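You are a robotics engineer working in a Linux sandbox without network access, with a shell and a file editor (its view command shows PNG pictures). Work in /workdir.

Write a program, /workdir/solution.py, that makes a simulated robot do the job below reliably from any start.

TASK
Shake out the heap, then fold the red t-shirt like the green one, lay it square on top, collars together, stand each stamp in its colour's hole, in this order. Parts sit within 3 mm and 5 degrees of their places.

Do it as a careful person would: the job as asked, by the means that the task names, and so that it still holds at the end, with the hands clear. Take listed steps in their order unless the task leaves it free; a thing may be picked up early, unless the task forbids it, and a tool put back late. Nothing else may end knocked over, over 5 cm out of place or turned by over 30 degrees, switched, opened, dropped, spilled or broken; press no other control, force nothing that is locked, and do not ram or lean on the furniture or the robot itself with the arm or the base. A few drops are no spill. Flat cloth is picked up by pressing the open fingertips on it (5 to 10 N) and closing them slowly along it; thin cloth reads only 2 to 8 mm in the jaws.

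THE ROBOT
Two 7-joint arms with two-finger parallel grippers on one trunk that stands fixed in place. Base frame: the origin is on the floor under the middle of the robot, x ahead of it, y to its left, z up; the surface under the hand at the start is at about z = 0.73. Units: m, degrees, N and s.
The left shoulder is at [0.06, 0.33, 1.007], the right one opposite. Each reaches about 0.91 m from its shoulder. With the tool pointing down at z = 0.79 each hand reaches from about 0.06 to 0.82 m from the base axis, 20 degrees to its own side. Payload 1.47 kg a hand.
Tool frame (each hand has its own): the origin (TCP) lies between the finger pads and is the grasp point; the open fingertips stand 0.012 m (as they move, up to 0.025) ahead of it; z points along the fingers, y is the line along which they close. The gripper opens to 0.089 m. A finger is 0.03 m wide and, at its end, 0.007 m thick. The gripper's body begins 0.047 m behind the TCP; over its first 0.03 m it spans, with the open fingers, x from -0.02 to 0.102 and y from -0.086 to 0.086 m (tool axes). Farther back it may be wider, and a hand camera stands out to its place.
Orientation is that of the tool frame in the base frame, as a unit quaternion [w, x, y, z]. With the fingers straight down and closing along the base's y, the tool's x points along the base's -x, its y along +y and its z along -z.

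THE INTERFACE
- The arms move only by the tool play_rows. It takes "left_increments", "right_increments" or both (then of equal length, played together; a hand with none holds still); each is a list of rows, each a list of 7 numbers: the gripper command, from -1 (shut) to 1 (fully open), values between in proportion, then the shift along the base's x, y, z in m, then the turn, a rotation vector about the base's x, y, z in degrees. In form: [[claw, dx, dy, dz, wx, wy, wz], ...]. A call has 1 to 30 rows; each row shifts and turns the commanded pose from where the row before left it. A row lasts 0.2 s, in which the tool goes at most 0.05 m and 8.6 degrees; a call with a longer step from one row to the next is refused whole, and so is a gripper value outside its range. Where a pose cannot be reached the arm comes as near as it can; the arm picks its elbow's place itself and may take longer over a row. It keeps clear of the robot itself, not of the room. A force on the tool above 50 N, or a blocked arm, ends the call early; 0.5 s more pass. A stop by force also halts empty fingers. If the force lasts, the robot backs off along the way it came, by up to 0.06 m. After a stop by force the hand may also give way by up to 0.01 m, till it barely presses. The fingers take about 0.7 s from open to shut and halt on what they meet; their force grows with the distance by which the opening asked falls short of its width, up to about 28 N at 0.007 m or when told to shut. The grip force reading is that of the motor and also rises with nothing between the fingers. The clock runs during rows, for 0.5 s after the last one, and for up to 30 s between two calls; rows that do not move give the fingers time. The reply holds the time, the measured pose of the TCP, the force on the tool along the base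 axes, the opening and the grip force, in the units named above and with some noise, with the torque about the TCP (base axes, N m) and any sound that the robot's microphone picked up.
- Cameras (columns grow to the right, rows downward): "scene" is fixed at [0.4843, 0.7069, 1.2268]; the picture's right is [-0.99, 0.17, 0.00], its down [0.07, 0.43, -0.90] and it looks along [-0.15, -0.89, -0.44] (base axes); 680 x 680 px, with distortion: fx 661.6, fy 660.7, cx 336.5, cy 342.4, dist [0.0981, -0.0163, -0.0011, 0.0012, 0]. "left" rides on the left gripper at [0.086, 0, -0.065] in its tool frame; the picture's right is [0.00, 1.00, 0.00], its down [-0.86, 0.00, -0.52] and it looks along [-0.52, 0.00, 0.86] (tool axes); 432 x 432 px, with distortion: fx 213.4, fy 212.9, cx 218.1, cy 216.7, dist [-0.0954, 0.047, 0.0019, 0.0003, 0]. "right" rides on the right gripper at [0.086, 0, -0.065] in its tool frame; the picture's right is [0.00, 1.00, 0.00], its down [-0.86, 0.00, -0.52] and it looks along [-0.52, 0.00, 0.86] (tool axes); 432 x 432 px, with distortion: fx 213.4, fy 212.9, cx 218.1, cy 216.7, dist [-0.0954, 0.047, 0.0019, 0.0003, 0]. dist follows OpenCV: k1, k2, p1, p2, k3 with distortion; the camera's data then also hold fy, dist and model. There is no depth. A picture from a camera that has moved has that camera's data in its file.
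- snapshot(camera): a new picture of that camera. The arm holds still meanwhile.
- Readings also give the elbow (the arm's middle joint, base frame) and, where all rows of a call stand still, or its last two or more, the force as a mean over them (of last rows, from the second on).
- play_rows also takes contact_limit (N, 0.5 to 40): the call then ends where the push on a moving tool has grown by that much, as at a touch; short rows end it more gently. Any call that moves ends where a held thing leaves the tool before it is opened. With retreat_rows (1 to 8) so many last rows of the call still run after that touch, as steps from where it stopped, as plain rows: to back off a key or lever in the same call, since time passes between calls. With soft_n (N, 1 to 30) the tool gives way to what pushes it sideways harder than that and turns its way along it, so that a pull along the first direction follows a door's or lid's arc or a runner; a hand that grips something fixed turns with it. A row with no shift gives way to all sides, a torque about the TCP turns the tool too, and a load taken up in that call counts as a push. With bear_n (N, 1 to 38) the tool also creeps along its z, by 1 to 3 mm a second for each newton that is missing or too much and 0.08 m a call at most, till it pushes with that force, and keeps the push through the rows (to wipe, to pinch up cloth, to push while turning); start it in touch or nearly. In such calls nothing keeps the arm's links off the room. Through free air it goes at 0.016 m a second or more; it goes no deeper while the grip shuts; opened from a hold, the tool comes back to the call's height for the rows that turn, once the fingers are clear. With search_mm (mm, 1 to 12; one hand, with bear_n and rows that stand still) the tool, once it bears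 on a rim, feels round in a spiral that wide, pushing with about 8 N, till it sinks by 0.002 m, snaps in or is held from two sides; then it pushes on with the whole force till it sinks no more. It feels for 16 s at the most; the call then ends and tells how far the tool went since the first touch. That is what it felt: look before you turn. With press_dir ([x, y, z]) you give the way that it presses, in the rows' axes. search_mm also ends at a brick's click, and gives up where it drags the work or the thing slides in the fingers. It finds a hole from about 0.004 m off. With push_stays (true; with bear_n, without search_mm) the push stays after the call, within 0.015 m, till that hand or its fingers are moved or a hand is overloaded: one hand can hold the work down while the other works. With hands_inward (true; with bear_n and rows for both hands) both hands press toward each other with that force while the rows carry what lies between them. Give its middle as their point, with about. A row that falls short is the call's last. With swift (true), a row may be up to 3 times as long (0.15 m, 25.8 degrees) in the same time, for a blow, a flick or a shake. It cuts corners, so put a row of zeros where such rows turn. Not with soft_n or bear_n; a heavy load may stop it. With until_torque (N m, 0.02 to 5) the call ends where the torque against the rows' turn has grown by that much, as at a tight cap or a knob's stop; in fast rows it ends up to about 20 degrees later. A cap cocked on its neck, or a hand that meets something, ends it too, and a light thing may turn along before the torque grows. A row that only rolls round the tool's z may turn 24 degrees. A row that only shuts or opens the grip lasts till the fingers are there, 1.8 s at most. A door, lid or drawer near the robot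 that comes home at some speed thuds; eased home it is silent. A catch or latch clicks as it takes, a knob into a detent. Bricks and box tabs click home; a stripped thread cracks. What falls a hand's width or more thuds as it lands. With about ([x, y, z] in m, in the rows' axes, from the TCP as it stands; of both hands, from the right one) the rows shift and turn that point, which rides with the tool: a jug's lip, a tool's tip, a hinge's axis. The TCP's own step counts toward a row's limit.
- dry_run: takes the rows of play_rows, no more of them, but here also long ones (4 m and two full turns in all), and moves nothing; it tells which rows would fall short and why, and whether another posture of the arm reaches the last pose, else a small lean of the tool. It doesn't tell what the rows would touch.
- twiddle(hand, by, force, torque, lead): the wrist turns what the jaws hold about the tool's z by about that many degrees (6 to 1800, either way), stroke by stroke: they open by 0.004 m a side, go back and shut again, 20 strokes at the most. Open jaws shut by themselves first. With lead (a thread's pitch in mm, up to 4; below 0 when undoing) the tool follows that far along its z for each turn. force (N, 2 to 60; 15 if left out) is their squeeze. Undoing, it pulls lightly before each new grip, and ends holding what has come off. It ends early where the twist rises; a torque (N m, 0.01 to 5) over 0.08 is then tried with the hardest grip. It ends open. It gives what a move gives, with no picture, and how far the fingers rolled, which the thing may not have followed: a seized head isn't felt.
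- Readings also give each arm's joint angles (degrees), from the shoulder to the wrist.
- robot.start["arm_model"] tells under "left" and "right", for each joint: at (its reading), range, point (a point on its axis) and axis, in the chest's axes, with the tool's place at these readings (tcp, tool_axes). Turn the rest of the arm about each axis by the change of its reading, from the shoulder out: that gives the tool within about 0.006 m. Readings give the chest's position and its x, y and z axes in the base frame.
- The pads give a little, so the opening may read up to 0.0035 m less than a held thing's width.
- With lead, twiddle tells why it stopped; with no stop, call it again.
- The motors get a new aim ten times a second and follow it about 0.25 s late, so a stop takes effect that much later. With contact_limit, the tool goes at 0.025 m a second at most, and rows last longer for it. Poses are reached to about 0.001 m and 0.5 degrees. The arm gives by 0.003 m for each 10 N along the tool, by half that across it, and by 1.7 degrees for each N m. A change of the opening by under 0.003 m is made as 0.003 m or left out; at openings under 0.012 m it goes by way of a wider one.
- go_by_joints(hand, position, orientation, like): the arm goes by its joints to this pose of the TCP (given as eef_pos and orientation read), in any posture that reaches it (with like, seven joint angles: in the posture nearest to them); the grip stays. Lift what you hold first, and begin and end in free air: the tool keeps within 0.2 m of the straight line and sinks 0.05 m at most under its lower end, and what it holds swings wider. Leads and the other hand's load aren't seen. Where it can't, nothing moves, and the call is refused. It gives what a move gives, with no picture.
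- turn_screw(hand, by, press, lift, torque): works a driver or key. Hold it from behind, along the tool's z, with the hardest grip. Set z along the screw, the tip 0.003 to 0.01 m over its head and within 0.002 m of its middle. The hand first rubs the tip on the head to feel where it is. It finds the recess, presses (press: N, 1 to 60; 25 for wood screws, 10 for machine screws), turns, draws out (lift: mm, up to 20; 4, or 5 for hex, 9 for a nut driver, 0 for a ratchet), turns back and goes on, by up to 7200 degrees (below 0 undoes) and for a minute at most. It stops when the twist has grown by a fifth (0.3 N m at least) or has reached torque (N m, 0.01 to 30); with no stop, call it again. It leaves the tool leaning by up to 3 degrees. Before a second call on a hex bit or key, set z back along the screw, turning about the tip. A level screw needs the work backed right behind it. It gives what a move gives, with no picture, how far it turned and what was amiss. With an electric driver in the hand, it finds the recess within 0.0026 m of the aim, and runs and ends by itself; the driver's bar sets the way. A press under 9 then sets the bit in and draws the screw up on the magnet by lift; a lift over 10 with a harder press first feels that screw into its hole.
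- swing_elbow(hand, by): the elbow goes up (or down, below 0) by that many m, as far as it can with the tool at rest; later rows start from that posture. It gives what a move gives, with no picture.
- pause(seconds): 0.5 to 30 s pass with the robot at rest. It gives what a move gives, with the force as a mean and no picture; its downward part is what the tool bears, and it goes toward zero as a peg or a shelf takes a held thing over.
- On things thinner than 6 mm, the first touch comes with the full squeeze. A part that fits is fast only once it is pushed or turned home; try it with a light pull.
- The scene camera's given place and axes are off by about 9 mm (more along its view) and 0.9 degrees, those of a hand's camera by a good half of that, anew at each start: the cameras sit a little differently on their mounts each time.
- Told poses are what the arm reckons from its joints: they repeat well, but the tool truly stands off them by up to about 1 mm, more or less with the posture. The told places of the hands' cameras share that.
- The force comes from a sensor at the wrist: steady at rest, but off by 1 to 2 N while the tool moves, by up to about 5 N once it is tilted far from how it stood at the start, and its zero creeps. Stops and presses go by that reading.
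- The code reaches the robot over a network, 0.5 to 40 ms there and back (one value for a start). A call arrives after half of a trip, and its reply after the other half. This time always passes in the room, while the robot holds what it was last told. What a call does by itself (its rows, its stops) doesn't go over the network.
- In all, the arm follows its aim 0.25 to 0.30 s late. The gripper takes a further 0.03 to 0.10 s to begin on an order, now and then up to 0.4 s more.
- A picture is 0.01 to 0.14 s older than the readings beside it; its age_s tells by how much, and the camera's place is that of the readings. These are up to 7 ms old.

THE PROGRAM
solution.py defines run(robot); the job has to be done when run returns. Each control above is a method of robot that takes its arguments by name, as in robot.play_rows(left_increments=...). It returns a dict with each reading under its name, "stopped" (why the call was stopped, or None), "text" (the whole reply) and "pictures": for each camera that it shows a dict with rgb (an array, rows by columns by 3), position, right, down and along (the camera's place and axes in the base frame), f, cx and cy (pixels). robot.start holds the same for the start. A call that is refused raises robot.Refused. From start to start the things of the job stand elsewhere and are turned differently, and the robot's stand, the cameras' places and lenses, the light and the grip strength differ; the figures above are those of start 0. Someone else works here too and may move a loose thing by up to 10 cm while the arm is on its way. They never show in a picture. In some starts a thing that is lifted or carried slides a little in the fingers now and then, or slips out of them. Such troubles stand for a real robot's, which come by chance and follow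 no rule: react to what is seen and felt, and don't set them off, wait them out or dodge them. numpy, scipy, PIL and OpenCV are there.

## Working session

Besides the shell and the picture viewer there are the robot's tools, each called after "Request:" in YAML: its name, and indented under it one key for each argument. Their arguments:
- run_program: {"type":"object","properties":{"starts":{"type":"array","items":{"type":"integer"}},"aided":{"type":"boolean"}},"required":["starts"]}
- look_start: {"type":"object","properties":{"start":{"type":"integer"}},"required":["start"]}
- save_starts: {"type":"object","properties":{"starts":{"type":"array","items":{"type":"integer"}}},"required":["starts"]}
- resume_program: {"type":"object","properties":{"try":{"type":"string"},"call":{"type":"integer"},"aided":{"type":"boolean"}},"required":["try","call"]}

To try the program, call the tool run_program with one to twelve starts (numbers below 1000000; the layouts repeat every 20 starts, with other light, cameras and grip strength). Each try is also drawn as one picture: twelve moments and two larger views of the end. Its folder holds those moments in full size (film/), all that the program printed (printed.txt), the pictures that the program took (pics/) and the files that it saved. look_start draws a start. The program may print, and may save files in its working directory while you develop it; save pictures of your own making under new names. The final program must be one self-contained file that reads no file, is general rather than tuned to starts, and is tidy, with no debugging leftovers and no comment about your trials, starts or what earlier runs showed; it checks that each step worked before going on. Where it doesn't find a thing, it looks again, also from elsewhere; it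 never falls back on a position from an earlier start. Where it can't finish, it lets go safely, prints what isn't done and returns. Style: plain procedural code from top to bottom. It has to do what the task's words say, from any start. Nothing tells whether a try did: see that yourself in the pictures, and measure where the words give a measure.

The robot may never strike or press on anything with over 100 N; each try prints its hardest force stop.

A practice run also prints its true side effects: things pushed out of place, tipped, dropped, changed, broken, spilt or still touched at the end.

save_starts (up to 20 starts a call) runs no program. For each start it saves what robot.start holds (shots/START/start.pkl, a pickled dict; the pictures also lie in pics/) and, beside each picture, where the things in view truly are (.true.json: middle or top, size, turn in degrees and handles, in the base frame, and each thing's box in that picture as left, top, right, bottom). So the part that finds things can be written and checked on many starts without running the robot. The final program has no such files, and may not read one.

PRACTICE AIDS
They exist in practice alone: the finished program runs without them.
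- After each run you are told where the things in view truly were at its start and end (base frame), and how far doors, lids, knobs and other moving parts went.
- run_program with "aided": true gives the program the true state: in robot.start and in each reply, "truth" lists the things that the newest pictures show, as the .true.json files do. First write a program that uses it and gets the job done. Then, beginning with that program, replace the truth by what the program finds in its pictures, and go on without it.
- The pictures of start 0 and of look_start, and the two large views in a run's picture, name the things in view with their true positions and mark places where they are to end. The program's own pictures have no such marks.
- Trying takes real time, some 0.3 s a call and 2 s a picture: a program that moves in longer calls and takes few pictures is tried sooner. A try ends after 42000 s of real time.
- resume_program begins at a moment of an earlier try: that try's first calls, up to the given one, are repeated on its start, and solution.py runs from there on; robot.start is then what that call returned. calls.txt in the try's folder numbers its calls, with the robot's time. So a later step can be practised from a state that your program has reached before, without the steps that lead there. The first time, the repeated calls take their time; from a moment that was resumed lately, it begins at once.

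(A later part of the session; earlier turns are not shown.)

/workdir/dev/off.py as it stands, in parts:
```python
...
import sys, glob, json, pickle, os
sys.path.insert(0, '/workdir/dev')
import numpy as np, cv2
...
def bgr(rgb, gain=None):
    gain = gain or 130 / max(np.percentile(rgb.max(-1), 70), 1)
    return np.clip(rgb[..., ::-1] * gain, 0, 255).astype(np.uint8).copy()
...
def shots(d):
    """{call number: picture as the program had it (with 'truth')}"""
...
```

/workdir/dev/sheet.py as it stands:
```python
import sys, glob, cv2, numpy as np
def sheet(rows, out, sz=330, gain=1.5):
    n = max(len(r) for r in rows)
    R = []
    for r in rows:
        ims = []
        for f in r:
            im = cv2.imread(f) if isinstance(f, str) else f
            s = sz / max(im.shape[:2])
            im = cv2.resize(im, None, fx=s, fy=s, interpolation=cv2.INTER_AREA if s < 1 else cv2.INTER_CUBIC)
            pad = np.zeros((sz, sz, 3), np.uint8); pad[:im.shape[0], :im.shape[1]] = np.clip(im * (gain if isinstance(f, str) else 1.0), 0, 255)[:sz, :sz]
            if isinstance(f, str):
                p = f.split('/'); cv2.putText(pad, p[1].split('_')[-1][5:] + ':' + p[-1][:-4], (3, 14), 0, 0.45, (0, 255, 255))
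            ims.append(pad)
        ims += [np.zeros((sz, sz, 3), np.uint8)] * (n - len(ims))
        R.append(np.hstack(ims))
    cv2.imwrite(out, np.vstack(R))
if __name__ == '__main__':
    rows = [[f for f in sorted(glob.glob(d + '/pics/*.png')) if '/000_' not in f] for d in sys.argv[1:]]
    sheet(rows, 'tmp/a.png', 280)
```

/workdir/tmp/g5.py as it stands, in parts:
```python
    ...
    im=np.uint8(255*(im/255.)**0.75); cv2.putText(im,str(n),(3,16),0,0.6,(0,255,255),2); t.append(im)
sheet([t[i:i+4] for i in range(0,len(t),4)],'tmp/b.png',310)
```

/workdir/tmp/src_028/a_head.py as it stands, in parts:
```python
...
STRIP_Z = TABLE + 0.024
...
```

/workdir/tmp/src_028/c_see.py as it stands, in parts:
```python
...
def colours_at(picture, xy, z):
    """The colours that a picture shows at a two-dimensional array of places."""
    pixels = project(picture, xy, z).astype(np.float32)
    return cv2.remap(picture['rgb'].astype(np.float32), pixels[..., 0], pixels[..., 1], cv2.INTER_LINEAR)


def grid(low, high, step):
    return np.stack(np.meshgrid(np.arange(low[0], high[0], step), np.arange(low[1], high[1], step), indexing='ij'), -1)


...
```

Request:
run_program:
  starts: [0,1,2,3,4,5,6,7,8,9,10,11]
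  aided: true

```text
start 0: the program ran to its end; ended at 627 s after 404 calls; force stops 0; side effects: none; picture: runs/029_start0/film.png
truly, at the start (base frame, m): red t-shirt middle [0.429, 0.168, 0.758], its own corners (two of the hem, then the upper outer ends) [[0.465, 0.223, 0.732], [0.373, 0.222, 0.732], [0.338, 0.201, 0.731], [0.52, 0.186, 0.731]], the middle of its top edge [0.379, 0.08, 0.732], 20% lying open; red peg stamp middle [0.68, -0.219, 0.758], turned -70.0 degrees; orange peg stamp middle [0.627, -0.098, 0.758], turned -68.0 degrees; yellow peg stamp middle [0.665, -0.285, 0.758], turned -101.0 degrees; green peg stamp middle [0.601, -0.187, 0.758], turned -107.0 degrees; blue peg stamp middle [0.586, -0.362, 0.758], turned -116.0 degrees; purple peg stamp middle [0.552, -0.259, 0.758], turned -94.0 degrees; folded green t-shirt middle [0.367, -0.268, 0.744], turned -91.0 degrees; gift tray middle [0.367, -0.245, 0.742], turned -90.0 degrees
truly, at the end (base frame, m): red t-shirt middle [0.429, 0.168, 0.758], its own corners (two of the hem, then the upper outer ends) [[0.465, 0.223, 0.732], [0.373, 0.222, 0.732], [0.338, 0.201, 0.731], [0.52, 0.186, 0.731]], the middle of its top edge [0.379, 0.08, 0.732], 20% lying open; red peg stamp middle [0.477, -0.122, 0.762], turned 122.0 degrees; orange peg stamp middle [0.431, -0.123, 0.762], turned -53.0 degrees; yellow peg stamp middle [0.386, -0.123, 0.762], turned -172.0 degrees; green peg stamp middle [0.34, -0.124, 0.762], turned -42.0 degrees; blue peg stamp middle [0.293, -0.124, 0.762], turned 170.0 degrees; purple peg stamp middle [0.247, -0.125, 0.762], turned 146.0 degrees; folded green t-shirt middle [0.364, -0.264, 0.744], turned -91.0 degrees; gift tray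 middle [0.364, -0.241, 0.742], turned -90.0 degrees
missing []

start 1: the program ran to its end; ended at 564 s after 358 calls; force stops 0; side effects: none; picture: runs/029_start1/film.png
truly, at the start (base frame, m): red t-shirt middle [0.419, 0.15, 0.758], its own corners (two of the hem, then the upper outer ends) [[0.406, 0.085, 0.732], [0.491, 0.122, 0.732], [0.515, 0.154, 0.731], [0.341, 0.099, 0.731]], the middle of its top edge [0.431, 0.251, 0.732], 20% lying open; red peg stamp middle [0.674, -0.138, 0.758], turned -116.0 degrees; orange peg stamp middle [0.596, -0.18, 0.758], turned -115.0 degrees; yellow peg stamp middle [0.611, -0.41, 0.758], turned -53.0 degrees; green peg stamp middle [0.647, -0.181, 0.758], turned -102.0 degrees; blue peg stamp middle [0.67, -0.327, 0.758], turned -118.0 degrees; purple peg stamp middle [0.574, -0.279, 0.758], turned -124.0 degrees; folded green t-shirt middle [0.367, -0.268, 0.744], turned -91.0 degrees; gift tray middle [0.367, -0.245, 0.742], turned -90.0 degrees
truly, at the end (base frame, m): red t-shirt middle [0.419, 0.15, 0.758], its own corners (two of the hem, then the upper outer ends) [[0.406, 0.085, 0.732], [0.491, 0.122, 0.732], [0.515, 0.154, 0.731], [0.341, 0.099, 0.731]], the middle of its top edge [0.431, 0.251, 0.732], 20% lying open; red peg stamp middle [0.48, -0.128, 0.762], turned 139.0 degrees; orange peg stamp middle [0.435, -0.128, 0.762], turned -149.0 degrees; yellow peg stamp middle [0.389, -0.128, 0.762], turned -99.0 degrees; green peg stamp middle [0.344, -0.128, 0.762], turned -132.0 degrees; blue peg stamp middle [0.297, -0.129, 0.762], turned -164.0 degrees; purple peg stamp middle [0.251, -0.128, 0.762], turned -124.0 degrees; folded green t-shirt middle [0.367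, -0.268, 0.744], turned -91.0 degrees; gift tray middle [0.366, -0.245, 0.742], turned -90.0 degrees
missing []

start 2: the program ran to its end; ended at 492 s after 316 calls; force stops 0; side effects: none; picture: runs/029_start2/film.png
truly, at the start (base frame, m): red t-shirt middle [0.431, 0.154, 0.758], its own corners (two of the hem, then the upper outer ends) [[0.489, 0.124, 0.732], [0.478, 0.215, 0.732], [0.454, 0.248, 0.731], [0.458, 0.065, 0.731]], the middle of its top edge [0.337, 0.194, 0.732], 20% lying open; red peg stamp middle [0.644, -0.242, 0.758], turned -57.0 degrees; orange peg stamp middle [0.686, -0.157, 0.758], turned -102.0 degrees; yellow peg stamp middle [0.659, -0.292, 0.758], turned -124.0 degrees; green peg stamp middle [0.598, -0.227, 0.758], turned -54.0 degrees; blue peg stamp middle [0.578, -0.345, 0.758], turned -60.0 degrees; purple peg stamp middle [0.608, -0.128, 0.758], turned -67.0 degrees; folded green t-shirt middle [0.367, -0.268, 0.744], turned -91.0 degrees; gift tray middle [0.367, -0.245, 0.742], turned -90.0 degrees
truly, at the end (base frame, m): red t-shirt middle [0.431, 0.153, 0.757], its own corners (two of the hem, then the upper outer ends) [[0.489, 0.124, 0.732], [0.477, 0.216, 0.732], [0.453, 0.247, 0.731], [0.458, 0.065, 0.731]], the middle of its top edge [0.337, 0.194, 0.732], 20% lying open; red peg stamp middle [0.481, -0.13, 0.762], turned -57.0 degrees; orange peg stamp middle [0.435, -0.129, 0.762], turned -41.0 degrees; yellow peg stamp middle [0.39, -0.129, 0.762], turned 152.0 degrees; green peg stamp middle [0.345, -0.129, 0.762], turned -10.0 degrees; blue peg stamp middle [0.299, -0.129, 0.762], turned -75.0 degrees; purple peg stamp middle [0.252, -0.129, 0.762], turned -53.0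 degrees; folded green t-shirt middle [0.367, -0.269, 0.744], turned -91.0 degrees; gift tray middle [0.367, -0.246, 0.742], turned -90.0 degrees
missing []

start 3: the program ran to its end; ended at 509 s after 313 calls; force stops 0; side effects: none; picture: runs/029_start3/film.png
truly, at the start (base frame, m): red t-shirt middle [0.426, 0.15, 0.758], its own corners (two of the hem, then the upper outer ends) [[0.455, 0.091, 0.732], [0.5, 0.171, 0.732], [0.5, 0.211, 0.731], [0.394, 0.062, 0.731]], the middle of its top edge [0.375, 0.238, 0.732], 20% lying open; red peg stamp middle [0.61, -0.211, 0.758], turned -121.0 degrees; orange peg stamp middle [0.632, -0.151, 0.758], turned -101.0 degrees; yellow peg stamp middle [0.666, -0.366, 0.758], turned -96.0 degrees; green peg stamp middle [0.634, -0.105, 0.758], turned -56.0 degrees; blue peg stamp middle [0.66, -0.218, 0.758], turned -57.0 degrees; purple peg stamp middle [0.549, -0.267, 0.758], turned -120.0 degrees; folded green t-shirt middle [0.367, -0.268, 0.744], turned -91.0 degrees; gift tray middle [0.367, -0.245, 0.742], turned -90.0 degrees
truly, at the end (base frame, m): red t-shirt middle [0.426, 0.15, 0.758], its own corners (two of the hem, then the upper outer ends) [[0.455, 0.091, 0.732], [0.5, 0.171, 0.732], [0.5, 0.211, 0.731], [0.394, 0.062, 0.731]], the middle of its top edge [0.375, 0.238, 0.732], 20% lying open; red peg stamp middle [0.48, -0.129, 0.762], turned -91.0 degrees; orange peg stamp middle [0.434, -0.129, 0.762], turned -101.0 degrees; yellow peg stamp middle [0.388, -0.129, 0.762], turned 144.0 degrees; green peg stamp middle [0.343, -0.128, 0.762], turned -30.0 degrees; blue peg stamp middle [0.296, -0.129, 0.762], turned -12.0 degrees; purple peg stamp middle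 [0.251, -0.129, 0.762], turned -149.0 degrees; folded green t-shirt middle [0.366, -0.269, 0.744], turned -91.0 degrees; gift tray middle [0.366, -0.245, 0.742], turned -90.0 degrees
missing []

start 4: the program ran to its end; ended at 540 s after 340 calls; force stops 0; side effects: none; picture: runs/029_start4/film.png
truly, at the start (base frame, m): red t-shirt middle [0.432, 0.164, 0.758], its own corners (two of the hem, then the upper outer ends) [[0.492, 0.191, 0.732], [0.413, 0.238, 0.732], [0.373, 0.239, 0.731], [0.519, 0.129, 0.731]], the middle of its top edge [0.343, 0.115, 0.732], 20% lying open; red peg stamp middle [0.636, -0.302, 0.758], turned -106.0 degrees; orange peg stamp middle [0.608, -0.185, 0.758], turned -75.0 degrees; yellow peg stamp middle [0.623, -0.356, 0.758], turned -76.0 degrees; green peg stamp middle [0.58, -0.127, 0.758], turned -65.0 degrees; blue peg stamp middle [0.579, -0.309, 0.758], turned -61.0 degrees; purple peg stamp middle [0.684, -0.109, 0.758], turned -106.0 degrees; folded green t-shirt middle [0.367, -0.268, 0.744], turned -91.0 degrees; gift tray middle [0.367, -0.245, 0.742], turned -90.0 degrees
truly, at the end (base frame, m): red t-shirt middle [0.432, 0.164, 0.758], its own corners (two of the hem, then the upper outer ends) [[0.492, 0.191, 0.732], [0.413, 0.238, 0.732], [0.373, 0.239, 0.731], [0.519, 0.129, 0.731]], the middle of its top edge [0.343, 0.115, 0.732], 20% lying open; red peg stamp middle [0.48, -0.129, 0.762], turned -10.0 degrees; orange peg stamp middle [0.435, -0.129, 0.762], turned -120.0 degrees; yellow peg stamp middle [0.389, -0.129, 0.762], turned 179.0 degrees; green peg stamp middle [0.343, -0.129, 0.762], turned -110.0 degrees; blue peg stamp middle [0.296, -0.13, 0.762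], turned 98.0 degrees; purple peg stamp middle [0.25, -0.13, 0.762], turned -46.0 degrees; folded green t-shirt middle [0.367, -0.269, 0.744], turned -91.0 degrees; gift tray middle [0.366, -0.246, 0.742], turned -90.0 degrees
missing []

start 5: the program ran to its end; ended at 516 s after 318 calls; force stops 0; side effects: none; picture: runs/029_start5/film.png
truly, at the start (base frame, m): red t-shirt middle [0.438, 0.165, 0.757], its own corners (two of the hem, then the upper outer ends) [[0.446, 0.172, 0.731], [0.389, 0.158, 0.731], [0.35, 0.149, 0.732], [0.527, 0.186, 0.731]], the middle of its top edge [0.338, 0.204, 0.733], 24% lying open; red peg stamp middle [0.622, -0.308, 0.758], turned -60.0 degrees; orange peg stamp middle [0.607, -0.135, 0.758], turned -109.0 degrees; yellow peg stamp middle [0.672, -0.285, 0.758], turned -65.0 degrees; green peg stamp middle [0.663, -0.197, 0.758], turned -120.0 degrees; blue peg stamp middle [0.659, -0.378, 0.758], turned -113.0 degrees; purple peg stamp middle [0.618, -0.256, 0.758], turned -79.0 degrees; folded green t-shirt middle [0.367, -0.268, 0.744], turned -91.0 degrees; gift tray middle [0.367, -0.245, 0.742], turned -90.0 degrees
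truly, at the end (base frame, m): red t-shirt middle [0.438, 0.165, 0.757], its own corners (two of the hem, then the upper outer ends) [[0.446, 0.172, 0.731], [0.389, 0.158, 0.731], [0.35, 0.149, 0.732], [0.527, 0.186, 0.731]], the middle of its top edge [0.338, 0.204, 0.733], 24% lying open; red peg stamp middle [0.479, -0.129, 0.762], turned -45.0 degrees; orange peg stamp middle [0.434, -0.13, 0.762], turned -109.0 degrees; yellow peg stamp middle [0.388, -0.13, 0.762], turned -125.0 degrees; green peg stamp middle [0.342, -0.13, 0.762], turned -180.0 degrees; blue peg stamp middle [0.296, -0.13, 0.762], turned -158.0 degrees; purple peg stamp middle [0.25, -0.13, 0.762], turned -22.0 degrees; folded green t-shirt middle [0.366, -0.27, 0.744], turned -91.0 degrees; gift tray middle [0.366, -0.246, 0.742], turned -90.0 degrees
missing []

start 6: the program ran to its end; ended at 519 s after 322 calls; force stops 0; side effects: none; picture: runs/029_start6/film.png
truly, at the start (base frame, m): red t-shirt middle [0.413, 0.166, 0.758], its own corners (two of the hem, then the upper outer ends) [[0.356, 0.199, 0.732], [0.364, 0.107, 0.732], [0.387, 0.074, 0.731], [0.39, 0.256, 0.731]], the middle of its top edge [0.505, 0.122, 0.732], 20% lying open; red peg stamp middle [0.667, -0.193, 0.758], turned -106.0 degrees; orange peg stamp middle [0.581, -0.105, 0.758], turned -109.0 degrees; yellow peg stamp middle [0.623, -0.354, 0.758], turned -78.0 degrees; green peg stamp middle [0.642, -0.127, 0.758], turned -74.0 degrees; blue peg stamp middle [0.581, -0.297, 0.758], turned -112.0 degrees; purple peg stamp middle [0.543, -0.234, 0.758], turned -88.0 degrees; folded green t-shirt middle [0.367, -0.268, 0.744], turned -91.0 degrees; gift tray middle [0.367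, -0.245, 0.742], turned -90.0 degrees
truly, at the end (base frame, m): red t-shirt middle [0.413, 0.166, 0.758], its own corners (two of the hem, then the upper outer ends) [[0.356, 0.199, 0.732], [0.364, 0.107, 0.732], [0.387, 0.074, 0.731], [0.39, 0.256, 0.731]], the middle of its top edge [0.505, 0.122, 0.732], 20% lying open; red peg stamp middle [0.479, -0.128, 0.762], turned -35.0 degrees; orange peg stamp middle [0.433, -0.127, 0.762], turned -94.0 degrees; yellow peg stamp middle [0.387, -0.128, 0.762], turned -123.0 degrees; green peg stamp middle [0.341, -0.128, 0.762], turned 15.0 degrees; blue peg stamp middle [0.295, -0.128, 0.762], turned 173.0 degrees; purple peg stamp middle [0.25, -0.128, 0.762], turned -118.0 degrees; folded green t-shirt middle [0.366, -0.268, 0.744], turned -91.0 degrees; gift tray middle [0.365, -0.245, 0.742], turned -90.0 degrees
missing []

start 7: the program ran to its end; ended at 474 s after 297 calls; force stops 0; side effects: none; picture: runs/029_start7/film.png
truly, at the start (base frame, m): red t-shirt middle [0.431, 0.166, 0.758], its own corners (two of the hem, then the upper outer ends) [[0.484, 0.204, 0.732], [0.398, 0.235, 0.732], [0.358, 0.228, 0.731], [0.523, 0.15, 0.731]], the middle of its top edge [0.353, 0.1, 0.732], 21% lying open; red peg stamp middle [0.677, -0.247, 0.758], turned -53.0 degrees; orange peg stamp middle [0.597, -0.192, 0.758], turned -81.0 degrees; yellow peg stamp middle [0.675, -0.404, 0.758], turned -92.0 degrees; green peg stamp middle [0.639, -0.139, 0.758], turned -73.0 degrees; blue peg stamp middle [0.599, -0.241, 0.758], turned -107.0 degrees; purple peg stamp middle [0.552, -0.252, 0.758], turned -68.0 degrees; folded green t-shirt middle [0.367, -0.268, 0.744], turned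 -91.0 degrees; gift tray middle [0.367, -0.245, 0.742], turned -90.0 degrees
truly, at the end (base frame, m): red t-shirt middle [0.431, 0.166, 0.758], its own corners (two of the hem, then the upper outer ends) [[0.484, 0.204, 0.732], [0.398, 0.235, 0.732], [0.358, 0.228, 0.731], [0.523, 0.15, 0.731]], the middle of its top edge [0.353, 0.1, 0.732], 21% lying open; red peg stamp middle [0.478, -0.128, 0.762], turned -53.0 degrees; orange peg stamp middle [0.432, -0.128, 0.762], turned 10.0 degrees; yellow peg stamp middle [0.386, -0.129, 0.762], turned 147.0 degrees; green peg stamp middle [0.34, -0.129, 0.762], turned -29.0 degrees; blue peg stamp middle [0.295, -0.13, 0.762], turned -137.0 degrees; purple peg stamp middle [0.249, -0.13, 0.762], turned -54.0 degrees; folded green t-shirt middle [0.366, -0.269, 0.744], turned -91.0 degrees; gift tray middle [0.365, -0.246, 0.742], turned -90.0 degrees
missing []

start 8: the program ran to its end; ended at 500 s after 309 calls; force stops 0; side effects: none; picture: runs/029_start8/film.png
truly, at the start (base frame, m): red t-shirt middle [0.416, 0.151, 0.758], its own corners (two of the hem, then the upper outer ends) [[0.384, 0.094, 0.732], [0.475, 0.103, 0.732], [0.509, 0.126, 0.731], [0.326, 0.127, 0.731]], the middle of its top edge [0.459, 0.244, 0.732], 20% lying open; red peg stamp middle [0.597, -0.263, 0.758], turned -87.0 degrees; orange peg stamp middle [0.609, -0.105, 0.758], turned -119.0 degrees; yellow peg stamp middle [0.623, -0.386, 0.758], turned -82.0 degrees; green peg stamp middle [0.667, -0.226, 0.758], turned -109.0 degrees; blue peg stamp middle [0.558, -0.274, 0.758], turned -92.0 degrees; purple peg stamp middle [0.567, -0.17, 0.758], turned -63.0 degrees; folded green t-shirt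 middle [0.367, -0.268, 0.744], turned -91.0 degrees; gift tray middle [0.367, -0.245, 0.742], turned -90.0 degrees
truly, at the end (base frame, m): red t-shirt middle [0.416, 0.151, 0.758], its own corners (two of the hem, then the upper outer ends) [[0.384, 0.094, 0.732], [0.475, 0.103, 0.732], [0.509, 0.126, 0.731], [0.326, 0.127, 0.731]], the middle of its top edge [0.459, 0.244, 0.732], 20% lying open; red peg stamp middle [0.483, -0.128, 0.762], turned -132.0 degrees; orange peg stamp middle [0.436, -0.128, 0.762], turned -92.0 degrees; yellow peg stamp middle [0.391, -0.127, 0.762], turned -127.0 degrees; green peg stamp middle [0.344, -0.127, 0.762], turned -154.0 degrees; blue peg stamp middle [0.298, -0.126, 0.762], turned -60.0 degrees; purple peg stamp middle [0.252, -0.127, 0.762], turned -137.0 degrees; folded green t-shirt middle [0.367, -0.267, 0.744], turned -92.0 degrees; gift tray middle [0.367, -0.244, 0.742], turned -90.0 degrees
missing []

start 9: the program ran to its end; ended at 337 s after 201 calls; force stops 0; side effects: none; picture: runs/029_start9/film.png
truly, at the start (base frame, m): red t-shirt middle [0.429, 0.168, 0.758], its own corners (two of the hem, then the upper outer ends) [[0.464, 0.223, 0.732], [0.373, 0.221, 0.732], [0.338, 0.2, 0.731], [0.52, 0.187, 0.731]], the middle of its top edge [0.38, 0.079, 0.732], 20% lying open; red peg stamp middle [0.649, -0.256, 0.758], turned -62.0 degrees; orange peg stamp middle [0.613, -0.182, 0.758], turned -95.0 degrees; yellow peg stamp middle [0.549, -0.263, 0.758], turned -68.0 degrees; green peg stamp middle [0.602, -0.138, 0.758], turned -70.0 degrees; blue peg stamp middle [0.659, -0.38, 0.758], turned -50.0 degrees; purple peg stamp middle [0.561, -0.19, 0.758],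 turned -109.0 degrees; folded green t-shirt middle [0.367, -0.268, 0.744], turned -91.0 degrees; gift tray middle [0.367, -0.245, 0.742], turned -90.0 degrees
truly, at the end (base frame, m): red t-shirt middle [0.429, 0.168, 0.758], its own corners (two of the hem, then the upper outer ends) [[0.464, 0.223, 0.732], [0.373, 0.221, 0.732], [0.338, 0.2, 0.731], [0.52, 0.187, 0.731]], the middle of its top edge [0.38, 0.079, 0.732], 20% lying open; red peg stamp middle [0.481, -0.13, 0.762], turned -62.0 degrees; orange peg stamp middle [0.435, -0.13, 0.762], turned -96.0 degrees; yellow peg stamp middle [0.39, -0.13, 0.762], turned -69.0 degrees; green peg stamp middle [0.344, -0.129, 0.762], turned -26.0 degrees; blue peg stamp middle [0.297, -0.13, 0.762], turned -52.0 degrees; purple peg stamp middle [0.252, -0.129, 0.762], turned 101.0 degrees; folded green t-shirt middle [0.366, -0.27, 0.744], turned -91.0 degrees; gift tray middle [0.366, -0.247, 0.742], turned -90.0 degrees
missing []

start 10: the program ran to its end; ended at 604 s after 383 calls; force stops 0; side effects: none; picture: runs/029_start10/film.png
truly, at the start (base frame, m): red t-shirt middle [0.414, 0.167, 0.758], its own corners (two of the hem, then the upper outer ends) [[0.358, 0.202, 0.732], [0.361, 0.111, 0.732], [0.382, 0.076, 0.731], [0.395, 0.258, 0.731]], the middle of its top edge [0.503, 0.118, 0.732], 20% lying open; red peg stamp middle [0.613, -0.223, 0.758], turned -87.0 degrees; orange peg stamp middle [0.685, -0.152, 0.758], turned -106.0 degrees; yellow peg stamp middle [0.673, -0.377, 0.758], turned -90.0 degrees; green peg stamp middle [0.63, -0.156, 0.758], turned -74.0 degrees; blue peg stamp middle [0.55, -0.313, 0.758], turned -58.0 degrees; purple peg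 stamp middle [0.571, -0.189, 0.758], turned -102.0 degrees; folded green t-shirt middle [0.367, -0.268, 0.744], turned -91.0 degrees; gift tray middle [0.367, -0.245, 0.742], turned -90.0 degrees
truly, at the end (base frame, m): red t-shirt middle [0.414, 0.167, 0.758], its own corners (two of the hem, then the upper outer ends) [[0.358, 0.202, 0.732], [0.361, 0.111, 0.732], [0.382, 0.076, 0.731], [0.395, 0.258, 0.731]], the middle of its top edge [0.503, 0.118, 0.732], 20% lying open; red peg stamp middle [0.484, -0.127, 0.762], turned -57.0 degrees; orange peg stamp middle [0.437, -0.127, 0.762], turned -31.0 degrees; yellow peg stamp middle [0.39, -0.129, 0.762], turned 150.0 degrees; green peg stamp middle [0.345, -0.129, 0.762], turned 54.0 degrees; blue peg stamp middle [0.298, -0.129, 0.762], turned 31.0 degrees; purple peg stamp middle [0.254, -0.129, 0.762], turned -102.0 degrees; folded green t-shirt middle [0.369, -0.269, 0.744], turned -91.0 degrees; gift tray middle [0.368, -0.245, 0.742], turned -90.0 degrees
missing []

start 11: the program ran to its end; ended at 386 s after 237 calls; force stops 0; side effects: none; picture: runs/029_start11/film.png
truly, at the start (base frame, m): red t-shirt middle [0.425, 0.143, 0.757], its own corners (two of the hem, then the upper outer ends) [[0.431, 0.135, 0.731], [0.424, 0.193, 0.731], [0.42, 0.233, 0.732], [0.434, 0.052, 0.731]], the middle of its top edge [0.477, 0.237, 0.733], 24% lying open; red peg stamp middle [0.642, -0.193, 0.758], turned -119.0 degrees; orange peg stamp middle [0.634, -0.13, 0.758], turned -114.0 degrees; yellow peg stamp middle [0.673, -0.276, 0.758], turned -63.0 degrees; green peg stamp middle [0.557, -0.136, 0.758], turned -91.0 degrees; blue peg stamp middle [0.663, -0.346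, 0.758], turned -88.0 degrees; purple peg stamp middle [0.57, -0.201, 0.758], turned -114.0 degrees; folded green t-shirt middle [0.367, -0.268, 0.744], turned -91.0 degrees; gift tray middle [0.367, -0.245, 0.742], turned -90.0 degrees
truly, at the end (base frame, m): red t-shirt middle [0.425, 0.143, 0.757], its own corners (two of the hem, then the upper outer ends) [[0.431, 0.135, 0.731], [0.424, 0.193, 0.731], [0.42, 0.233, 0.732], [0.435, 0.053, 0.731]], the middle of its top edge [0.477, 0.237, 0.733], 24% lying open; red peg stamp middle [0.479, -0.127, 0.762], turned -119.0 degrees; orange peg stamp middle [0.433, -0.128, 0.762], turned -54.0 degrees; yellow peg stamp middle [0.387, -0.128, 0.762], turned -33.0 degrees; green peg stamp middle [0.342, -0.128, 0.762], turned -32.0 degrees; blue peg stamp middle [0.296, -0.128, 0.762], turned -132.0 degrees; purple peg stamp middle [0.249, -0.129, 0.762], turned -145.0 degrees; folded green t-shirt middle [0.366, -0.268, 0.744], turned -91.0 degrees; gift tray middle [0.365, -0.245, 0.742], turned -90.0 degrees
missing []
```

```bash
cd /workdir; for n in 0 1 2 3 4 5 6 7 8 9 10 11; do echo "== $n"; grep -E "^\s+\* (STAGE|TEST|depth|stamp |close look|GUARD|REFUSED|CRASH)|thud|left the|leaves" runs/029_start$n/log.txt | sed -E 's/array//g; s/\) [0-9.-]+ \[ .*//' | cut -c1-170; done
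```

```text
== 0
  * stamp red (([ 0.6799, -0.2162]), ([0., 0., 1.])
  * close look (([ 0.6798, -0.2147]), ([0., 0., 1.]))
  * STAGED red [ 0.516  -0.1446] True
  * STAGE END [('red peg stamp', {'name': 'red peg stamp', 'centre': [0.521, -0.145, 0.759], 'size': [0.022, 0.022, 0.056], 'yaw': -144.0, 'tilt': 19, 'foot_top_z': [0.72
  * stamp purple (([ 0.5509, -0.2572]), ([0., 0., 1.])
  * close look (([ 0.5514, -0.2578]), ([0., 0., 1.]))
  * depth 0.0012
  * stamp blue (([ 0.5859, -0.3599]), ([0., 0., 1.])
  * close look (([ 0.5862, -0.3596]), ([0., 0., 1.]))
  * depth 0.0002
  * stamp green (([ 0.6002, -0.1842]), ([0., 0., 1.])
  * close look (([ 0.6008, -0.1853]), ([0., 0., 1.]))
   > stopped in row 5 (right hand): the held thing left the tool; the commanded pose is now the measured one
  * stamp green (([ 0.6012, -0.1839]), ([0., 0., 1.])
  * close look (([ 0.6018, -0.1841]), ([0., 0., 1.]))
  * depth 0.0004
  * stamp yellow (([ 0.6649, -0.2834]), ([0., 0., 1.])
  * close look (([ 0.664 , -0.2824]), ([0., 0., 1.]))
  * depth 0.0153
  * stamp yellow (([0.4203, 0.0306]), ([0., 0., 1.])
  * close look (([0.4214, 0.0292]), ([0., 0., 1.]))
  * depth 0.0003
  * stamp orange (([ 0.6259, -0.0963]), ([0., 0., 1.])
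  * close look (([ 0.6276, -0.0974]), ([0., 0., 1.]))
  * depth 0.0004
  * stamp red (([ 0.5207, -0.1421]), ([0., 0., 1.])
  * close look None
  * stamp red (([ 0.5125, -0.1438]), ([0., 0., 1.])
  * close look (([ 0.512 , -0.1439]), ([0., 0., 1.]))
  * depth 0.0172
  * stamp red (([0.41  , 0.0344]), ([-0.9998,  0.0187,  0.    ])
  * close look (([0.4082, 0.0343]), ([-0.9996,  0.0272,  0.    ]))
  * stamp red (([0.504, 0.032]), ([-0.4322, -0.9018, -0.    ])
  * close look (([0.5035, 0.0316]), ([-0.438, -0.899, -0.   ]))
  * stamp red (([ 0.3238, -0.0005]), ([0., 0., 1.])
  * close look (([ 0.3255, -0.0001]), ([0., 0., 1.]))
  * depth 0.0
== 1
  * stamp orange (([ 0.5956, -0.1793]), ([0., 0., 1.])
  * close look (([ 0.5967, -0.18  ]), ([0., 0., 1.]))
  * STAGED orange [ 0.5196 -0.1461] True
  * STAGE END [('orange peg stamp', {'name': 'orange peg stamp', 'centre': [0.522, -0.147, 0.759], 'size': [0.022, 0.022, 0.056], 'yaw': -85.0, 'tilt': 29, 'foot_top_z': 
  * stamp purple (([ 0.573 , -0.2785]), ([0., 0., 1.])
  * close look (([ 0.5731, -0.2783]), ([0., 0., 1.]))
   > stopped in row 7 (right hand): the held thing left the tool; the commanded pose is now the measured one
  * stamp purple (([ 0.5712, -0.2298]), ([0., 0., 1.])
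  * close look (([ 0.572 , -0.2297]), ([0., 0., 1.]))
  * depth -0.0005
  * stamp blue (([ 0.6694, -0.3274]), ([0., 0., 1.])
  * close look (([ 0.6694, -0.3264]), ([0., 0., 1.]))
  * depth -0.0012
  * stamp green (([ 0.646 , -0.1803]), ([0., 0., 1.])
  * close look (([ 0.646 , -0.1806]), ([0., 0., 1.]))
  * depth 0.0003
  * stamp yellow (([ 0.6102, -0.4108]), ([0., 0., 1.])
  * close look (([ 0.6102, -0.4085]), ([0., 0., 1.]))
  * depth 0.0174
  * stamp yellow (([0.4245, 0.0249]), ([0., 0., 1.])
  * close look (([0.424 , 0.0248]), ([0., 0., 1.]))
  * depth -0.0007
  * stamp orange (([ 0.525 , -0.1465]), ([0., 0., 1.])
  * close look (([ 0.5152, -0.1454]), ([0., 0., 1.]))
  * depth 0.0172
  * stamp red (([ 0.6733, -0.1378]), ([0., 0., 1.])
  * close look (([ 0.6727, -0.137 ]), ([0., 0., 1.]))
  * depth 0.0001
  * stamp orange (([0.4207, 0.0204]), ([-0.9992, -0.0403,  0.    ])
  * close look (([0.4164, 0.0202]), ([ 0.9992,  0.0394, -0.    ]))
  * stamp orange (([0.509 , 0.0289]), ([-0.4423, -0.8969, -0.    ])
  * close look (([0.5087, 0.0281]), ([-0.4407, -0.8976, -0.    ]))
  * stamp orange (([ 0.3294, -0.0091]), ([0., 0., 1.])
  * close look (([ 0.3312, -0.0086]), ([0., 0., 1.]))
  * depth 0.0
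== 2
  * stamp yellow (([ 0.6591, -0.2927]), ([0., 0., 1.])
  * close look (([ 0.6586, -0.2916]), ([0., 0., 1.]))
  * STAGED yellow [ 0.5239 -0.1645] True
  * STAGE END [('yellow peg stamp', {'name': 'yellow peg stamp', 'centre': [0.523, -0.162, 0.757], 'size': [0.022, 0.022, 0.056], 'yaw': 160.0, 'tilt': 38, 'foot_top_z': 
  * stamp purple (([ 0.6075, -0.1273]), ([0., 0., 1.])
  * close look (([ 0.6072, -0.128 ]), ([0., 0., 1.]))
  * depth 0.0
  * stamp blue (([ 0.5772, -0.3455]), ([0., 0., 1.])
  * close look (([ 0.5761, -0.3449]), ([0., 0., 1.]))
  * depth -0.0001
  * stamp green (([ 0.5969, -0.2269]), ([0., 0., 1.])
  * close look (([ 0.5961, -0.2263]), ([0., 0., 1.]))
  * depth -0.0004
  * stamp yellow (([ 0.5298, -0.1653]), ([0., 0., 1.])
  * close look (([ 0.5177, -0.1612]), ([0., 0., 1.]))
  * stamp yellow (([ 0.5305, -0.1656]), ([0., 0., 1.])
  * close look (([ 0.5276, -0.163 ]), ([0., 0., 1.]))
  * depth 0.0162
  * stamp orange (([ 0.6847, -0.1587]), ([0., 0., 1.])
  * close look (([ 0.6856, -0.1592]), ([0., 0., 1.]))
  * depth -0.0002
  * stamp red (([ 0.6438, -0.2427]), ([0., 0., 1.])
  * close look (([ 0.6441, -0.2419]), ([0., 0., 1.]))
  * depth -0.0001
  * stamp yellow (([0.4155, 0.0284]), ([-0.9985,  0.0546,  0.    ])
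  * close look (([0.4126, 0.0286]), ([-0.9997,  0.0227,  0.    ]))
  * stamp yellow (([0.5069, 0.0275]), ([-0.431 , -0.9023, -0.    ])
  * close look (([0.5064, 0.0268]), ([-0.4234, -0.9059, -0.    ]))
  * stamp yellow (([ 0.3305, -0.0109]), ([0., 0., 1.])
  * close look (([ 0.3313, -0.0099]), ([0., 0., 1.]))
  * depth -0.0001
== 3
  * stamp green (([ 0.6326, -0.1032]), ([0., 0., 1.])
  * close look (([ 0.633 , -0.1066]), ([0., 0., 1.]))
  * STAGED green [ 0.5279 -0.1449] True
  * STAGE END [('green peg stamp', {'name': 'green peg stamp', 'centre': [0.525, -0.14, 0.756], 'size': [0.022, 0.022, 0.056], 'yaw': 15.0, 'tilt': 45, 'foot_top_z': [0.7
  * stamp purple (([ 0.547, -0.267]), ([0., 0., 1.])
  * close look (([ 0.5486, -0.2677]), ([0., 0., 1.]))
  * depth 0.0006
  * stamp blue (([ 0.6587, -0.2168]), ([0., 0., 1.])
  * close look (([ 0.6582, -0.2189]), ([0., 0., 1.]))
  * depth 0.0013
  * stamp yellow (([ 0.6648, -0.3662]), ([0., 0., 1.])
  * close look (([ 0.6639, -0.3654]), ([0., 0., 1.]))
  * depth 0.0004
  * stamp orange (([ 0.6311, -0.1502]), ([0., 0., 1.])
  * close look (([ 0.6325, -0.1523]), ([0., 0., 1.]))
  * depth 0.0007
  * stamp red (([ 0.6088, -0.2099]), ([0., 0., 1.])
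  * close look (([ 0.6096, -0.2123]), ([0., 0., 1.]))
  * depth 0.0001
  * stamp green (([ 0.5152, -0.1428]), ([ 1.    , -0.0058, -0.    ])
  * close look (([ 0.5225, -0.1406]), ([0., 0., 1.]))
  * stamp green (([ 0.5148, -0.142 ]), ([ 0.9994, -0.0344, -0.    ])
  * close look (([ 0.5227, -0.1406]), ([0., 0., 1.]))
  * stamp green (([0.4957, 0.0107]), ([0.4576, 0.8892, 0.    ])
  * close look (([0.4975, 0.0135]), ([-0.4622, -0.8868, -0.    ]))
  * stamp green (([0.5032, 0.0275]), ([-0.4402, -0.8979, -0.    ])
  * close look (([0.5029, 0.0274]), ([-0.4333, -0.9012, -0.    ]))
  * stamp green (([ 0.3273, -0.0081]), ([0., 0., 1.])
  * close look (([ 0.3278, -0.0076]), ([0., 0., 1.]))
  * depth -0.0005
== 4
  * stamp blue (([ 0.5769, -0.3101]), ([0., 0., 1.])
  * close look (([ 0.5774, -0.3095]), ([0., 0., 1.]))
   > stopped in row 10 (right hand): the held thing left the tool; the commanded pose is now the measured one
  * STAGED blue [ 0.5148 -0.2747] False
  * STAGE END [('blue peg stamp', {'name': 'blue peg stamp', 'centre': [0.562, -0.216, 0.741], 'size': [0.022, 0.022, 0.056], 'yaw': -64.0, 'tilt': 90, 'foot_top_z': [0.7
  * stamp purple (([ 0.683 , -0.1106]), ([0., 0., 1.])
  * close look (([ 0.6838, -0.1112]), ([0., 0., 1.]))
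  * depth -0.0001
  * stamp green (([ 0.5781, -0.1269]), ([0., 0., 1.])
  * close look (([ 0.5785, -0.1282]), ([0., 0., 1.]))
  * depth -0.0003
  * stamp yellow (([ 0.6217, -0.3572]), ([0., 0., 1.])
  * close look (([ 0.622 , -0.3559]), ([0., 0., 1.]))
  * depth -0.0003
  * stamp orange (([ 0.6064, -0.1853]), ([0., 0., 1.])
  * close look (([ 0.6075, -0.1857]), ([0., 0., 1.]))
  * depth -0.0004
  * stamp blue (([ 0.5584, -0.2186]), ([ 0.8961,  0.4439, -0.    ])
  * close look (([ 0.5576, -0.219 ]), ([ 0.8979,  0.4401, -0.    ]))
  * stamp blue (([0.5034, 0.0206]), ([-0.4531, -0.8914, -0.    ])
  * close look (([0.503 , 0.0198]), ([-0.4574, -0.8893, -0.    ]))
  * stamp blue (([ 0.3284, -0.01  ]), ([0., 0., 1.])
  * close look (([ 0.3293, -0.0099]), ([0., 0., 1.]))
  * depth -0.0001
  * stamp red (([ 0.6756, -0.3097]), ([ 0.9713, -0.2379, -0.    ])
  * close look (([ 0.6758, -0.3093]), ([ 0.9762, -0.2167, -0.    ]))
  * stamp red (([0.5048, 0.0202]), ([-0.4446, -0.8957, -0.    ])
  * close look (([0.5043, 0.0198]), ([-0.4526, -0.8917, -0.    ]))
  * stamp red (([ 0.3285, -0.0113]), ([0., 0., 1.])
  * close look (([ 0.3292, -0.0106]), ([0., 0., 1.]))
  * depth 0.0018
== 5
  * stamp purple (([ 0.6164, -0.2568]), ([0., 0., 1.])
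  * close look (([ 0.6168, -0.2565]), ([0., 0., 1.]))
  * STAGED purple [ 0.5197 -0.2332] True
  * STAGE END [('purple peg stamp', {'name': 'purple peg stamp', 'centre': [0.522, -0.23, 0.758], 'size': [0.022, 0.022, 0.056], 'yaw': -147.0, 'tilt': 34, 'foot_top_z': 
  * stamp purple (([ 0.5109, -0.229 ]), ([0., 0., 1.])
  * close look (([ 0.5247, -0.2321]), ([0., 0., 1.]))
  * stamp purple (([ 0.5107, -0.2298]), ([0., 0., 1.])
  * close look (([ 0.5142, -0.2388]), ([-0.9545, -0.2981,  0.    ]))
  * depth 0.0136
  * stamp blue (([ 0.6581, -0.3791]), ([0., 0., 1.])
  * close look (([ 0.6586, -0.3783]), ([0., 0., 1.]))
  * depth 0.0
  * stamp green (([ 0.6621, -0.1979]), ([0., 0., 1.])
  * close look (([ 0.6628, -0.1974]), ([0., 0., 1.]))
  * depth -0.0004
  * stamp yellow (([ 0.6704, -0.286 ]), ([0., 0., 1.])
  * close look (([ 0.6713, -0.2845]), ([0., 0., 1.]))
  * depth -0.0003
  * stamp orange (([ 0.6053, -0.1361]), ([0., 0., 1.])
  * close look (([ 0.6068, -0.1359]), ([0., 0., 1.]))
  * depth 0.0003
  * stamp red (([ 0.6203, -0.3091]), ([0., 0., 1.])
  * close look (([ 0.6215, -0.3088]), ([0., 0., 1.]))
  * depth -0.0006
  * stamp purple (([0.4275, 0.0231]), ([-0.9992,  0.0403,  0.    ])
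  * close look (([0.4236, 0.0237]), ([-0.9996,  0.0289,  0.    ]))
  * stamp purple (([0.5066, 0.026 ]), ([-0.4459, -0.8951, -0.    ])
  * close look (([0.5065, 0.0259]), ([-0.4513, -0.8924, -0.    ]))
  * stamp purple (([ 0.3293, -0.0127]), ([0., 0., 1.])
  * close look (([ 0.3295, -0.012 ]), ([0., 0., 1.]))
  * depth 0.0079
  * depth -0.0003
== 6
  * stamp red (([ 0.6664, -0.1924]), ([0., 0., 1.])
  * close look (([ 0.6674, -0.1936]), ([0., 0., 1.]))
  * STAGED red [ 0.524  -0.1543] True
  * STAGE END [('red peg stamp', {'name': 'red peg stamp', 'centre': [0.523, -0.155, 0.757], 'size': [0.022, 0.022, 0.056], 'yaw': -81.0, 'tilt': 40, 'foot_top_z': [0.728
  * stamp purple (([ 0.5409, -0.2332]), ([0., 0., 1.])
  * close look (([ 0.5426, -0.2335]), ([0., 0., 1.]))
  * depth -0.0002
  * stamp blue (([ 0.5793, -0.2968]), ([0., 0., 1.])
  * close look (([ 0.5793, -0.2964]), ([0., 0., 1.]))
  * depth 0.0
  * stamp green (([ 0.6411, -0.1259]), ([0., 0., 1.])
  * close look (([ 0.641 , -0.1259]), ([0., 0., 1.]))
  * depth 0.0001
  * stamp yellow (([ 0.6223, -0.3544]), ([0., 0., 1.])
  * close look (([ 0.6228, -0.3539]), ([0., 0., 1.]))
  * depth 0.0004
  * stamp orange (([ 0.5801, -0.1049]), ([0., 0., 1.])
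  * close look (([ 0.5813, -0.1054]), ([0., 0., 1.]))
  * depth 0.0001
  * stamp red (([ 0.5108, -0.1555]), ([0., 0., 1.])
  * close look (([ 0.5189, -0.155 ]), ([0., 0., 1.]))
  * stamp red (([ 0.5099, -0.1549]), ([0., 0., 1.])
  * close look (([ 0.5194, -0.1599]), ([-0.9549, -0.2971,  0.    ]))
  * stamp red (([ 0.6932, -0.2187]), ([-0.3118, -0.9501, -0.    ])
  * close look (([ 0.6938, -0.2179]), ([-0.3112, -0.9504, -0.    ]))
  * stamp red (([0.5011, 0.0248]), ([-0.4369, -0.8995, -0.    ])
  * close look (([0.5004, 0.0239]), ([-0.4413, -0.8974, -0.    ]))
  * stamp red (([ 0.3267, -0.0085]), ([0., 0., 1.])
  * close look (([ 0.3273, -0.0076]), ([0., 0., 1.]))
  * depth 0.0
== 7
  * stamp orange (([ 0.5953, -0.1913]), ([0., 0., 1.])
  * close look (([ 0.5969, -0.1943]), ([0., 0., 1.]))
  * STAGED orange [ 0.528  -0.1434] True
  * STAGE END [('orange peg stamp', {'name': 'orange peg stamp', 'centre': [0.524, -0.14, 0.757], 'size': [0.022, 0.022, 0.056], 'yaw': -19.0, 'tilt': 42, 'foot_top_z': [
  * stamp purple (([ 0.5499, -0.2522]), ([0., 0., 1.])
  * close look (([ 0.5518, -0.2527]), ([0., 0., 1.]))
  * depth -0.0001
  * stamp blue (([ 0.597 , -0.2409]), ([0., 0., 1.])
  * close look (([ 0.5983, -0.2407]), ([0., 0., 1.]))
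  * depth -0.0005
  * stamp green (([ 0.6379, -0.1387]), ([0., 0., 1.])
  * close look (([ 0.6386, -0.1403]), ([0., 0., 1.]))
  * depth 0.0003
  * stamp yellow (([ 0.673 , -0.4043]), ([0., 0., 1.])
  * close look (([ 0.6731, -0.4036]), ([0., 0., 1.]))
  * depth 0.0001
  * stamp orange (([ 0.5137, -0.1385]), ([0., 0., 1.])
  * close look (([ 0.5189, -0.1379]), ([0., 0., 1.]))
  * depth 0.018
  * stamp red (([ 0.6757, -0.2474]), ([0., 0., 1.])
  * close look (([ 0.6778, -0.2471]), ([0., 0., 1.]))
  * depth 0.0002
  * stamp orange (([0.4262, 0.0295]), ([-0.9993,  0.038 ,  0.    ])
  * close look (([0.4216, 0.0301]), ([ 0.9992, -0.0393, -0.    ]))
  * stamp orange (([0.5013, 0.0302]), ([-0.4407, -0.8977, -0.    ])
  * close look (([0.5014, 0.0305]), ([-0.4358, -0.9001, -0.    ]))
  * stamp orange (([ 0.3278, -0.0106]), ([0., 0., 1.])
  * close look (([ 0.3301, -0.0105]), ([0., 0., 1.]))
  * depth 0.0002
== 8
  * stamp purple (([ 0.5677, -0.1705]), ([0., 0., 1.])
  * close look (([ 0.5684, -0.1707]), ([0., 0., 1.]))
  * TEST OFFSET (0.003, 0)
  * depth 0.0181
  * stamp purple (([0.4277, 0.0239]), ([0., 0., 1.])
  * close look (([0.4299, 0.0226]), ([0., 0., 1.]))
  * depth -0.0003
  * stamp blue (([ 0.5579, -0.2756]), ([0., 0., 1.])
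  * close look (([ 0.5544, -0.276 ]), ([0., 0., 1.]))
  * depth 0.0172
  * stamp blue (([0.4322, 0.0219]), ([0., 0., 1.])
  * close look (([0.4322, 0.0219]), ([0., 0., 1.]))
  * TEST OFFSET (0, 0.003)
  * depth 0.0137
  * depth -0.0006
  * stamp green (([ 0.6683, -0.2275]), ([0., 0., 1.])
  * close look (([ 0.6679, -0.2274]), ([0., 0., 1.]))
  * TEST OFFSET (0, 0.003)
  * depth 0.016
  * stamp green (([0.4296, 0.0243]), ([0., 0., 1.])
  * close look (([0.4305, 0.0243]), ([0., 0., 1.]))
  * depth -0.0003
  * stamp yellow (([ 0.6242, -0.3882]), ([0., 0., 1.])
  * close look (([ 0.6247, -0.3866]), ([0., 0., 1.]))
  * depth 0.0
  * stamp orange (([ 0.6103, -0.107 ]), ([0., 0., 1.])
  * close look (([ 0.6115, -0.1067]), ([0., 0., 1.]))
   > stopped in row 5 (right hand): the held thing left the tool; the commanded pose is now the measured one
  * stamp orange (([ 0.6099, -0.108 ]), ([0., 0., 1.])
  * close look (([ 0.6107, -0.1083]), ([0., 0., 1.]))
  * depth 0.0002
  * stamp red (([ 0.598 , -0.2648]), ([0., 0., 1.])
  * close look (([ 0.5988, -0.264 ]), ([0., 0., 1.]))
  * depth -0.0003
== 9
  * stamp purple (([ 0.5612, -0.1889]), ([0., 0., 1.])
  * close look (([ 0.5622, -0.1899]), ([0., 0., 1.]))
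  * depth -0.0006
  * stamp blue (([ 0.6604, -0.3806]), ([0., 0., 1.])
  * close look (([ 0.66  , -0.3803]), ([0., 0., 1.]))
  * TEST OFFSET (-0.004, 0)
  * depth 0.0113
  * stamp blue (([0.4292, 0.0261]), ([0., 0., 1.])
  * close look (([0.4306, 0.025 ]), ([0., 0., 1.]))
  * depth -0.0001
  * stamp green (([ 0.6022, -0.1362]), ([0., 0., 1.])
  * close look (([ 0.6027, -0.1376]), ([0., 0., 1.]))
  * depth 0.0004
  * stamp yellow (([ 0.5479, -0.2635]), ([0., 0., 1.])
  * close look (([ 0.5498, -0.2629]), ([0., 0., 1.]))
  * depth -0.0001
  * stamp orange (([ 0.614 , -0.1809]), ([0., 0., 1.])
  * close look (([ 0.6154, -0.1817]), ([0., 0., 1.]))
  * TEST OFFSET (0, -0.002)
  * depth 0.0004
  * stamp red (([ 0.6504, -0.2559]), ([0., 0., 1.])
  * close look (([ 0.6514, -0.2559]), ([0., 0., 1.]))
  * depth 0.0002
== 10
  * stamp purple (([ 0.5689, -0.1887]), ([0., 0., 1.])
  * close look (([ 0.5688, -0.1892]), ([0., 0., 1.]))
  * depth -0.0006
  * stamp blue (([ 0.5474, -0.3138]), ([0., 0., 1.])
  * close look (([ 0.5481, -0.3129]), ([0., 0., 1.]))
   > stopped in row 7 (right hand): the held thing left the tool; the commanded pose is now the measured one
  * stamp green (([ 0.6282, -0.1554]), ([0., 0., 1.])
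  * close look (([ 0.6289, -0.1563]), ([0., 0., 1.]))
   > stopped in row 13 (right hand): the held thing left the tool; the commanded pose is now the measured one
  * stamp yellow (([ 0.6713, -0.3779]), ([0., 0., 1.])
  * close look (([ 0.6713, -0.377 ]), ([0., 0., 1.]))
  * depth 0.0
  * stamp orange (([ 0.6827, -0.1527]), ([0., 0., 1.])
  * close look (([ 0.684 , -0.1537]), ([0., 0., 1.]))
  * TEST OFFSET (0.002, 0.002)
  * depth 0.0001
  * stamp red (([ 0.611 , -0.2233]), ([0., 0., 1.])
  * close look (([ 0.6125, -0.2239]), ([0., 0., 1.]))
  * TEST OFFSET (0.002, 0.002)
  * depth 0.0001
  * stamp green (([ 0.5024, -0.0712]), ([ 0.9415, -0.3369, -0.    ])
  * close look (([ 0.5019, -0.0728]), ([ 0.9342, -0.3568, -0.    ]))
  * stamp green (([0.5001, 0.0303]), ([-0.449 , -0.8936, -0.    ])
  * close look (([0.4989, 0.0286]), ([-0.4518, -0.8921, -0.    ]))
  * stamp green (([ 0.3299, -0.01  ]), ([0., 0., 1.])
  * close look (([ 0.3315, -0.009 ]), ([0., 0., 1.]))
  * depth 0.0142
  * depth -0.0002
  * stamp blue (([ 0.5802, -0.312 ]), ([-0.1011, -0.9949, -0.    ])
  * close look (([ 0.5797, -0.316 ]), ([-0.1082, -0.9941, -0.    ]))
  * stamp blue (([0.5082, 0.0258]), ([-0.449 , -0.8935, -0.    ])
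  * close look (([0.5073, 0.0242]), ([-0.4424, -0.8968, -0.    ]))
  * stamp blue (([ 0.3312, -0.0102]), ([0., 0., 1.])
  * close look (([ 0.3315, -0.0105]), ([0., 0., 1.]))
  * depth 0.0138
  * depth -0.0002
== 11
  * stamp purple (([ 0.57  , -0.2007]), ([0., 0., 1.])
  * close look (([ 0.5702, -0.2015]), ([0., 0., 1.]))
  * TEST OFFSET (0, -0.005)
  * depth 0.0183
  * stamp purple (([0.4275, 0.0259]), ([0., 0., 1.])
  * close look (([0.43  , 0.0238]), ([0., 0., 1.]))
  * depth -0.0003
  * stamp blue (([ 0.6635, -0.3458]), ([0., 0., 1.])
  * close look (([ 0.664 , -0.3454]), ([0., 0., 1.]))
  * depth 0.0001
  * stamp green (([ 0.5562, -0.1352]), ([0., 0., 1.])
  * close look (([ 0.5577, -0.1374]), ([0., 0., 1.]))
  * depth 0.0
  * stamp yellow (([ 0.6733, -0.2758]), ([0., 0., 1.])
  * close look (([ 0.6748, -0.2769]), ([0., 0., 1.]))
  * depth 0.0
  * stamp orange (([ 0.6345, -0.1293]), ([0., 0., 1.])
  * close look (([ 0.6372, -0.1297]), ([0., 0., 1.]))
  * TEST OFFSET (-0.002, 0.002)
  * depth 0.0178
  * stamp orange (([0.4254, 0.026 ]), ([0., 0., 1.])
  * close look (([0.4276, 0.0235]), ([0., 0., 1.]))
  * depth 0.0001
  * stamp red (([ 0.6426, -0.1917]), ([0., 0., 1.])
  * close look (([ 0.6443, -0.1923]), ([0., 0., 1.]))
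  * depth 0.0002
```

```bash
cd /workdir && cat > tmp/g8.py <<'EOF'
import sys; sys.path.insert(0,'/workdir/dev')
from off import *
t=[]
for n in range(12):
    d=f'runs/029_start{n}'
    S=shots(d); p=S[max(S)]
    c=np.array([0.367,-0.128]); h=np.array([0.155,0.04])
    im=bgr(colours_at(p,grid(c-h,c+h,0.0005),STRIP_Z)).transpose(1,0,2)[::-1].copy()
    cv2.putText(im,str(n),(3,16),0,0.6,(0,255,255),2); t.append(im)
cv2.imwrite('tmp/b.png',np.vstack([np.hstack(t[i:i+2]) for i in range(0,12,2)]))
EOF
python3 tmp/g8.py
```

```text
(no output)
```

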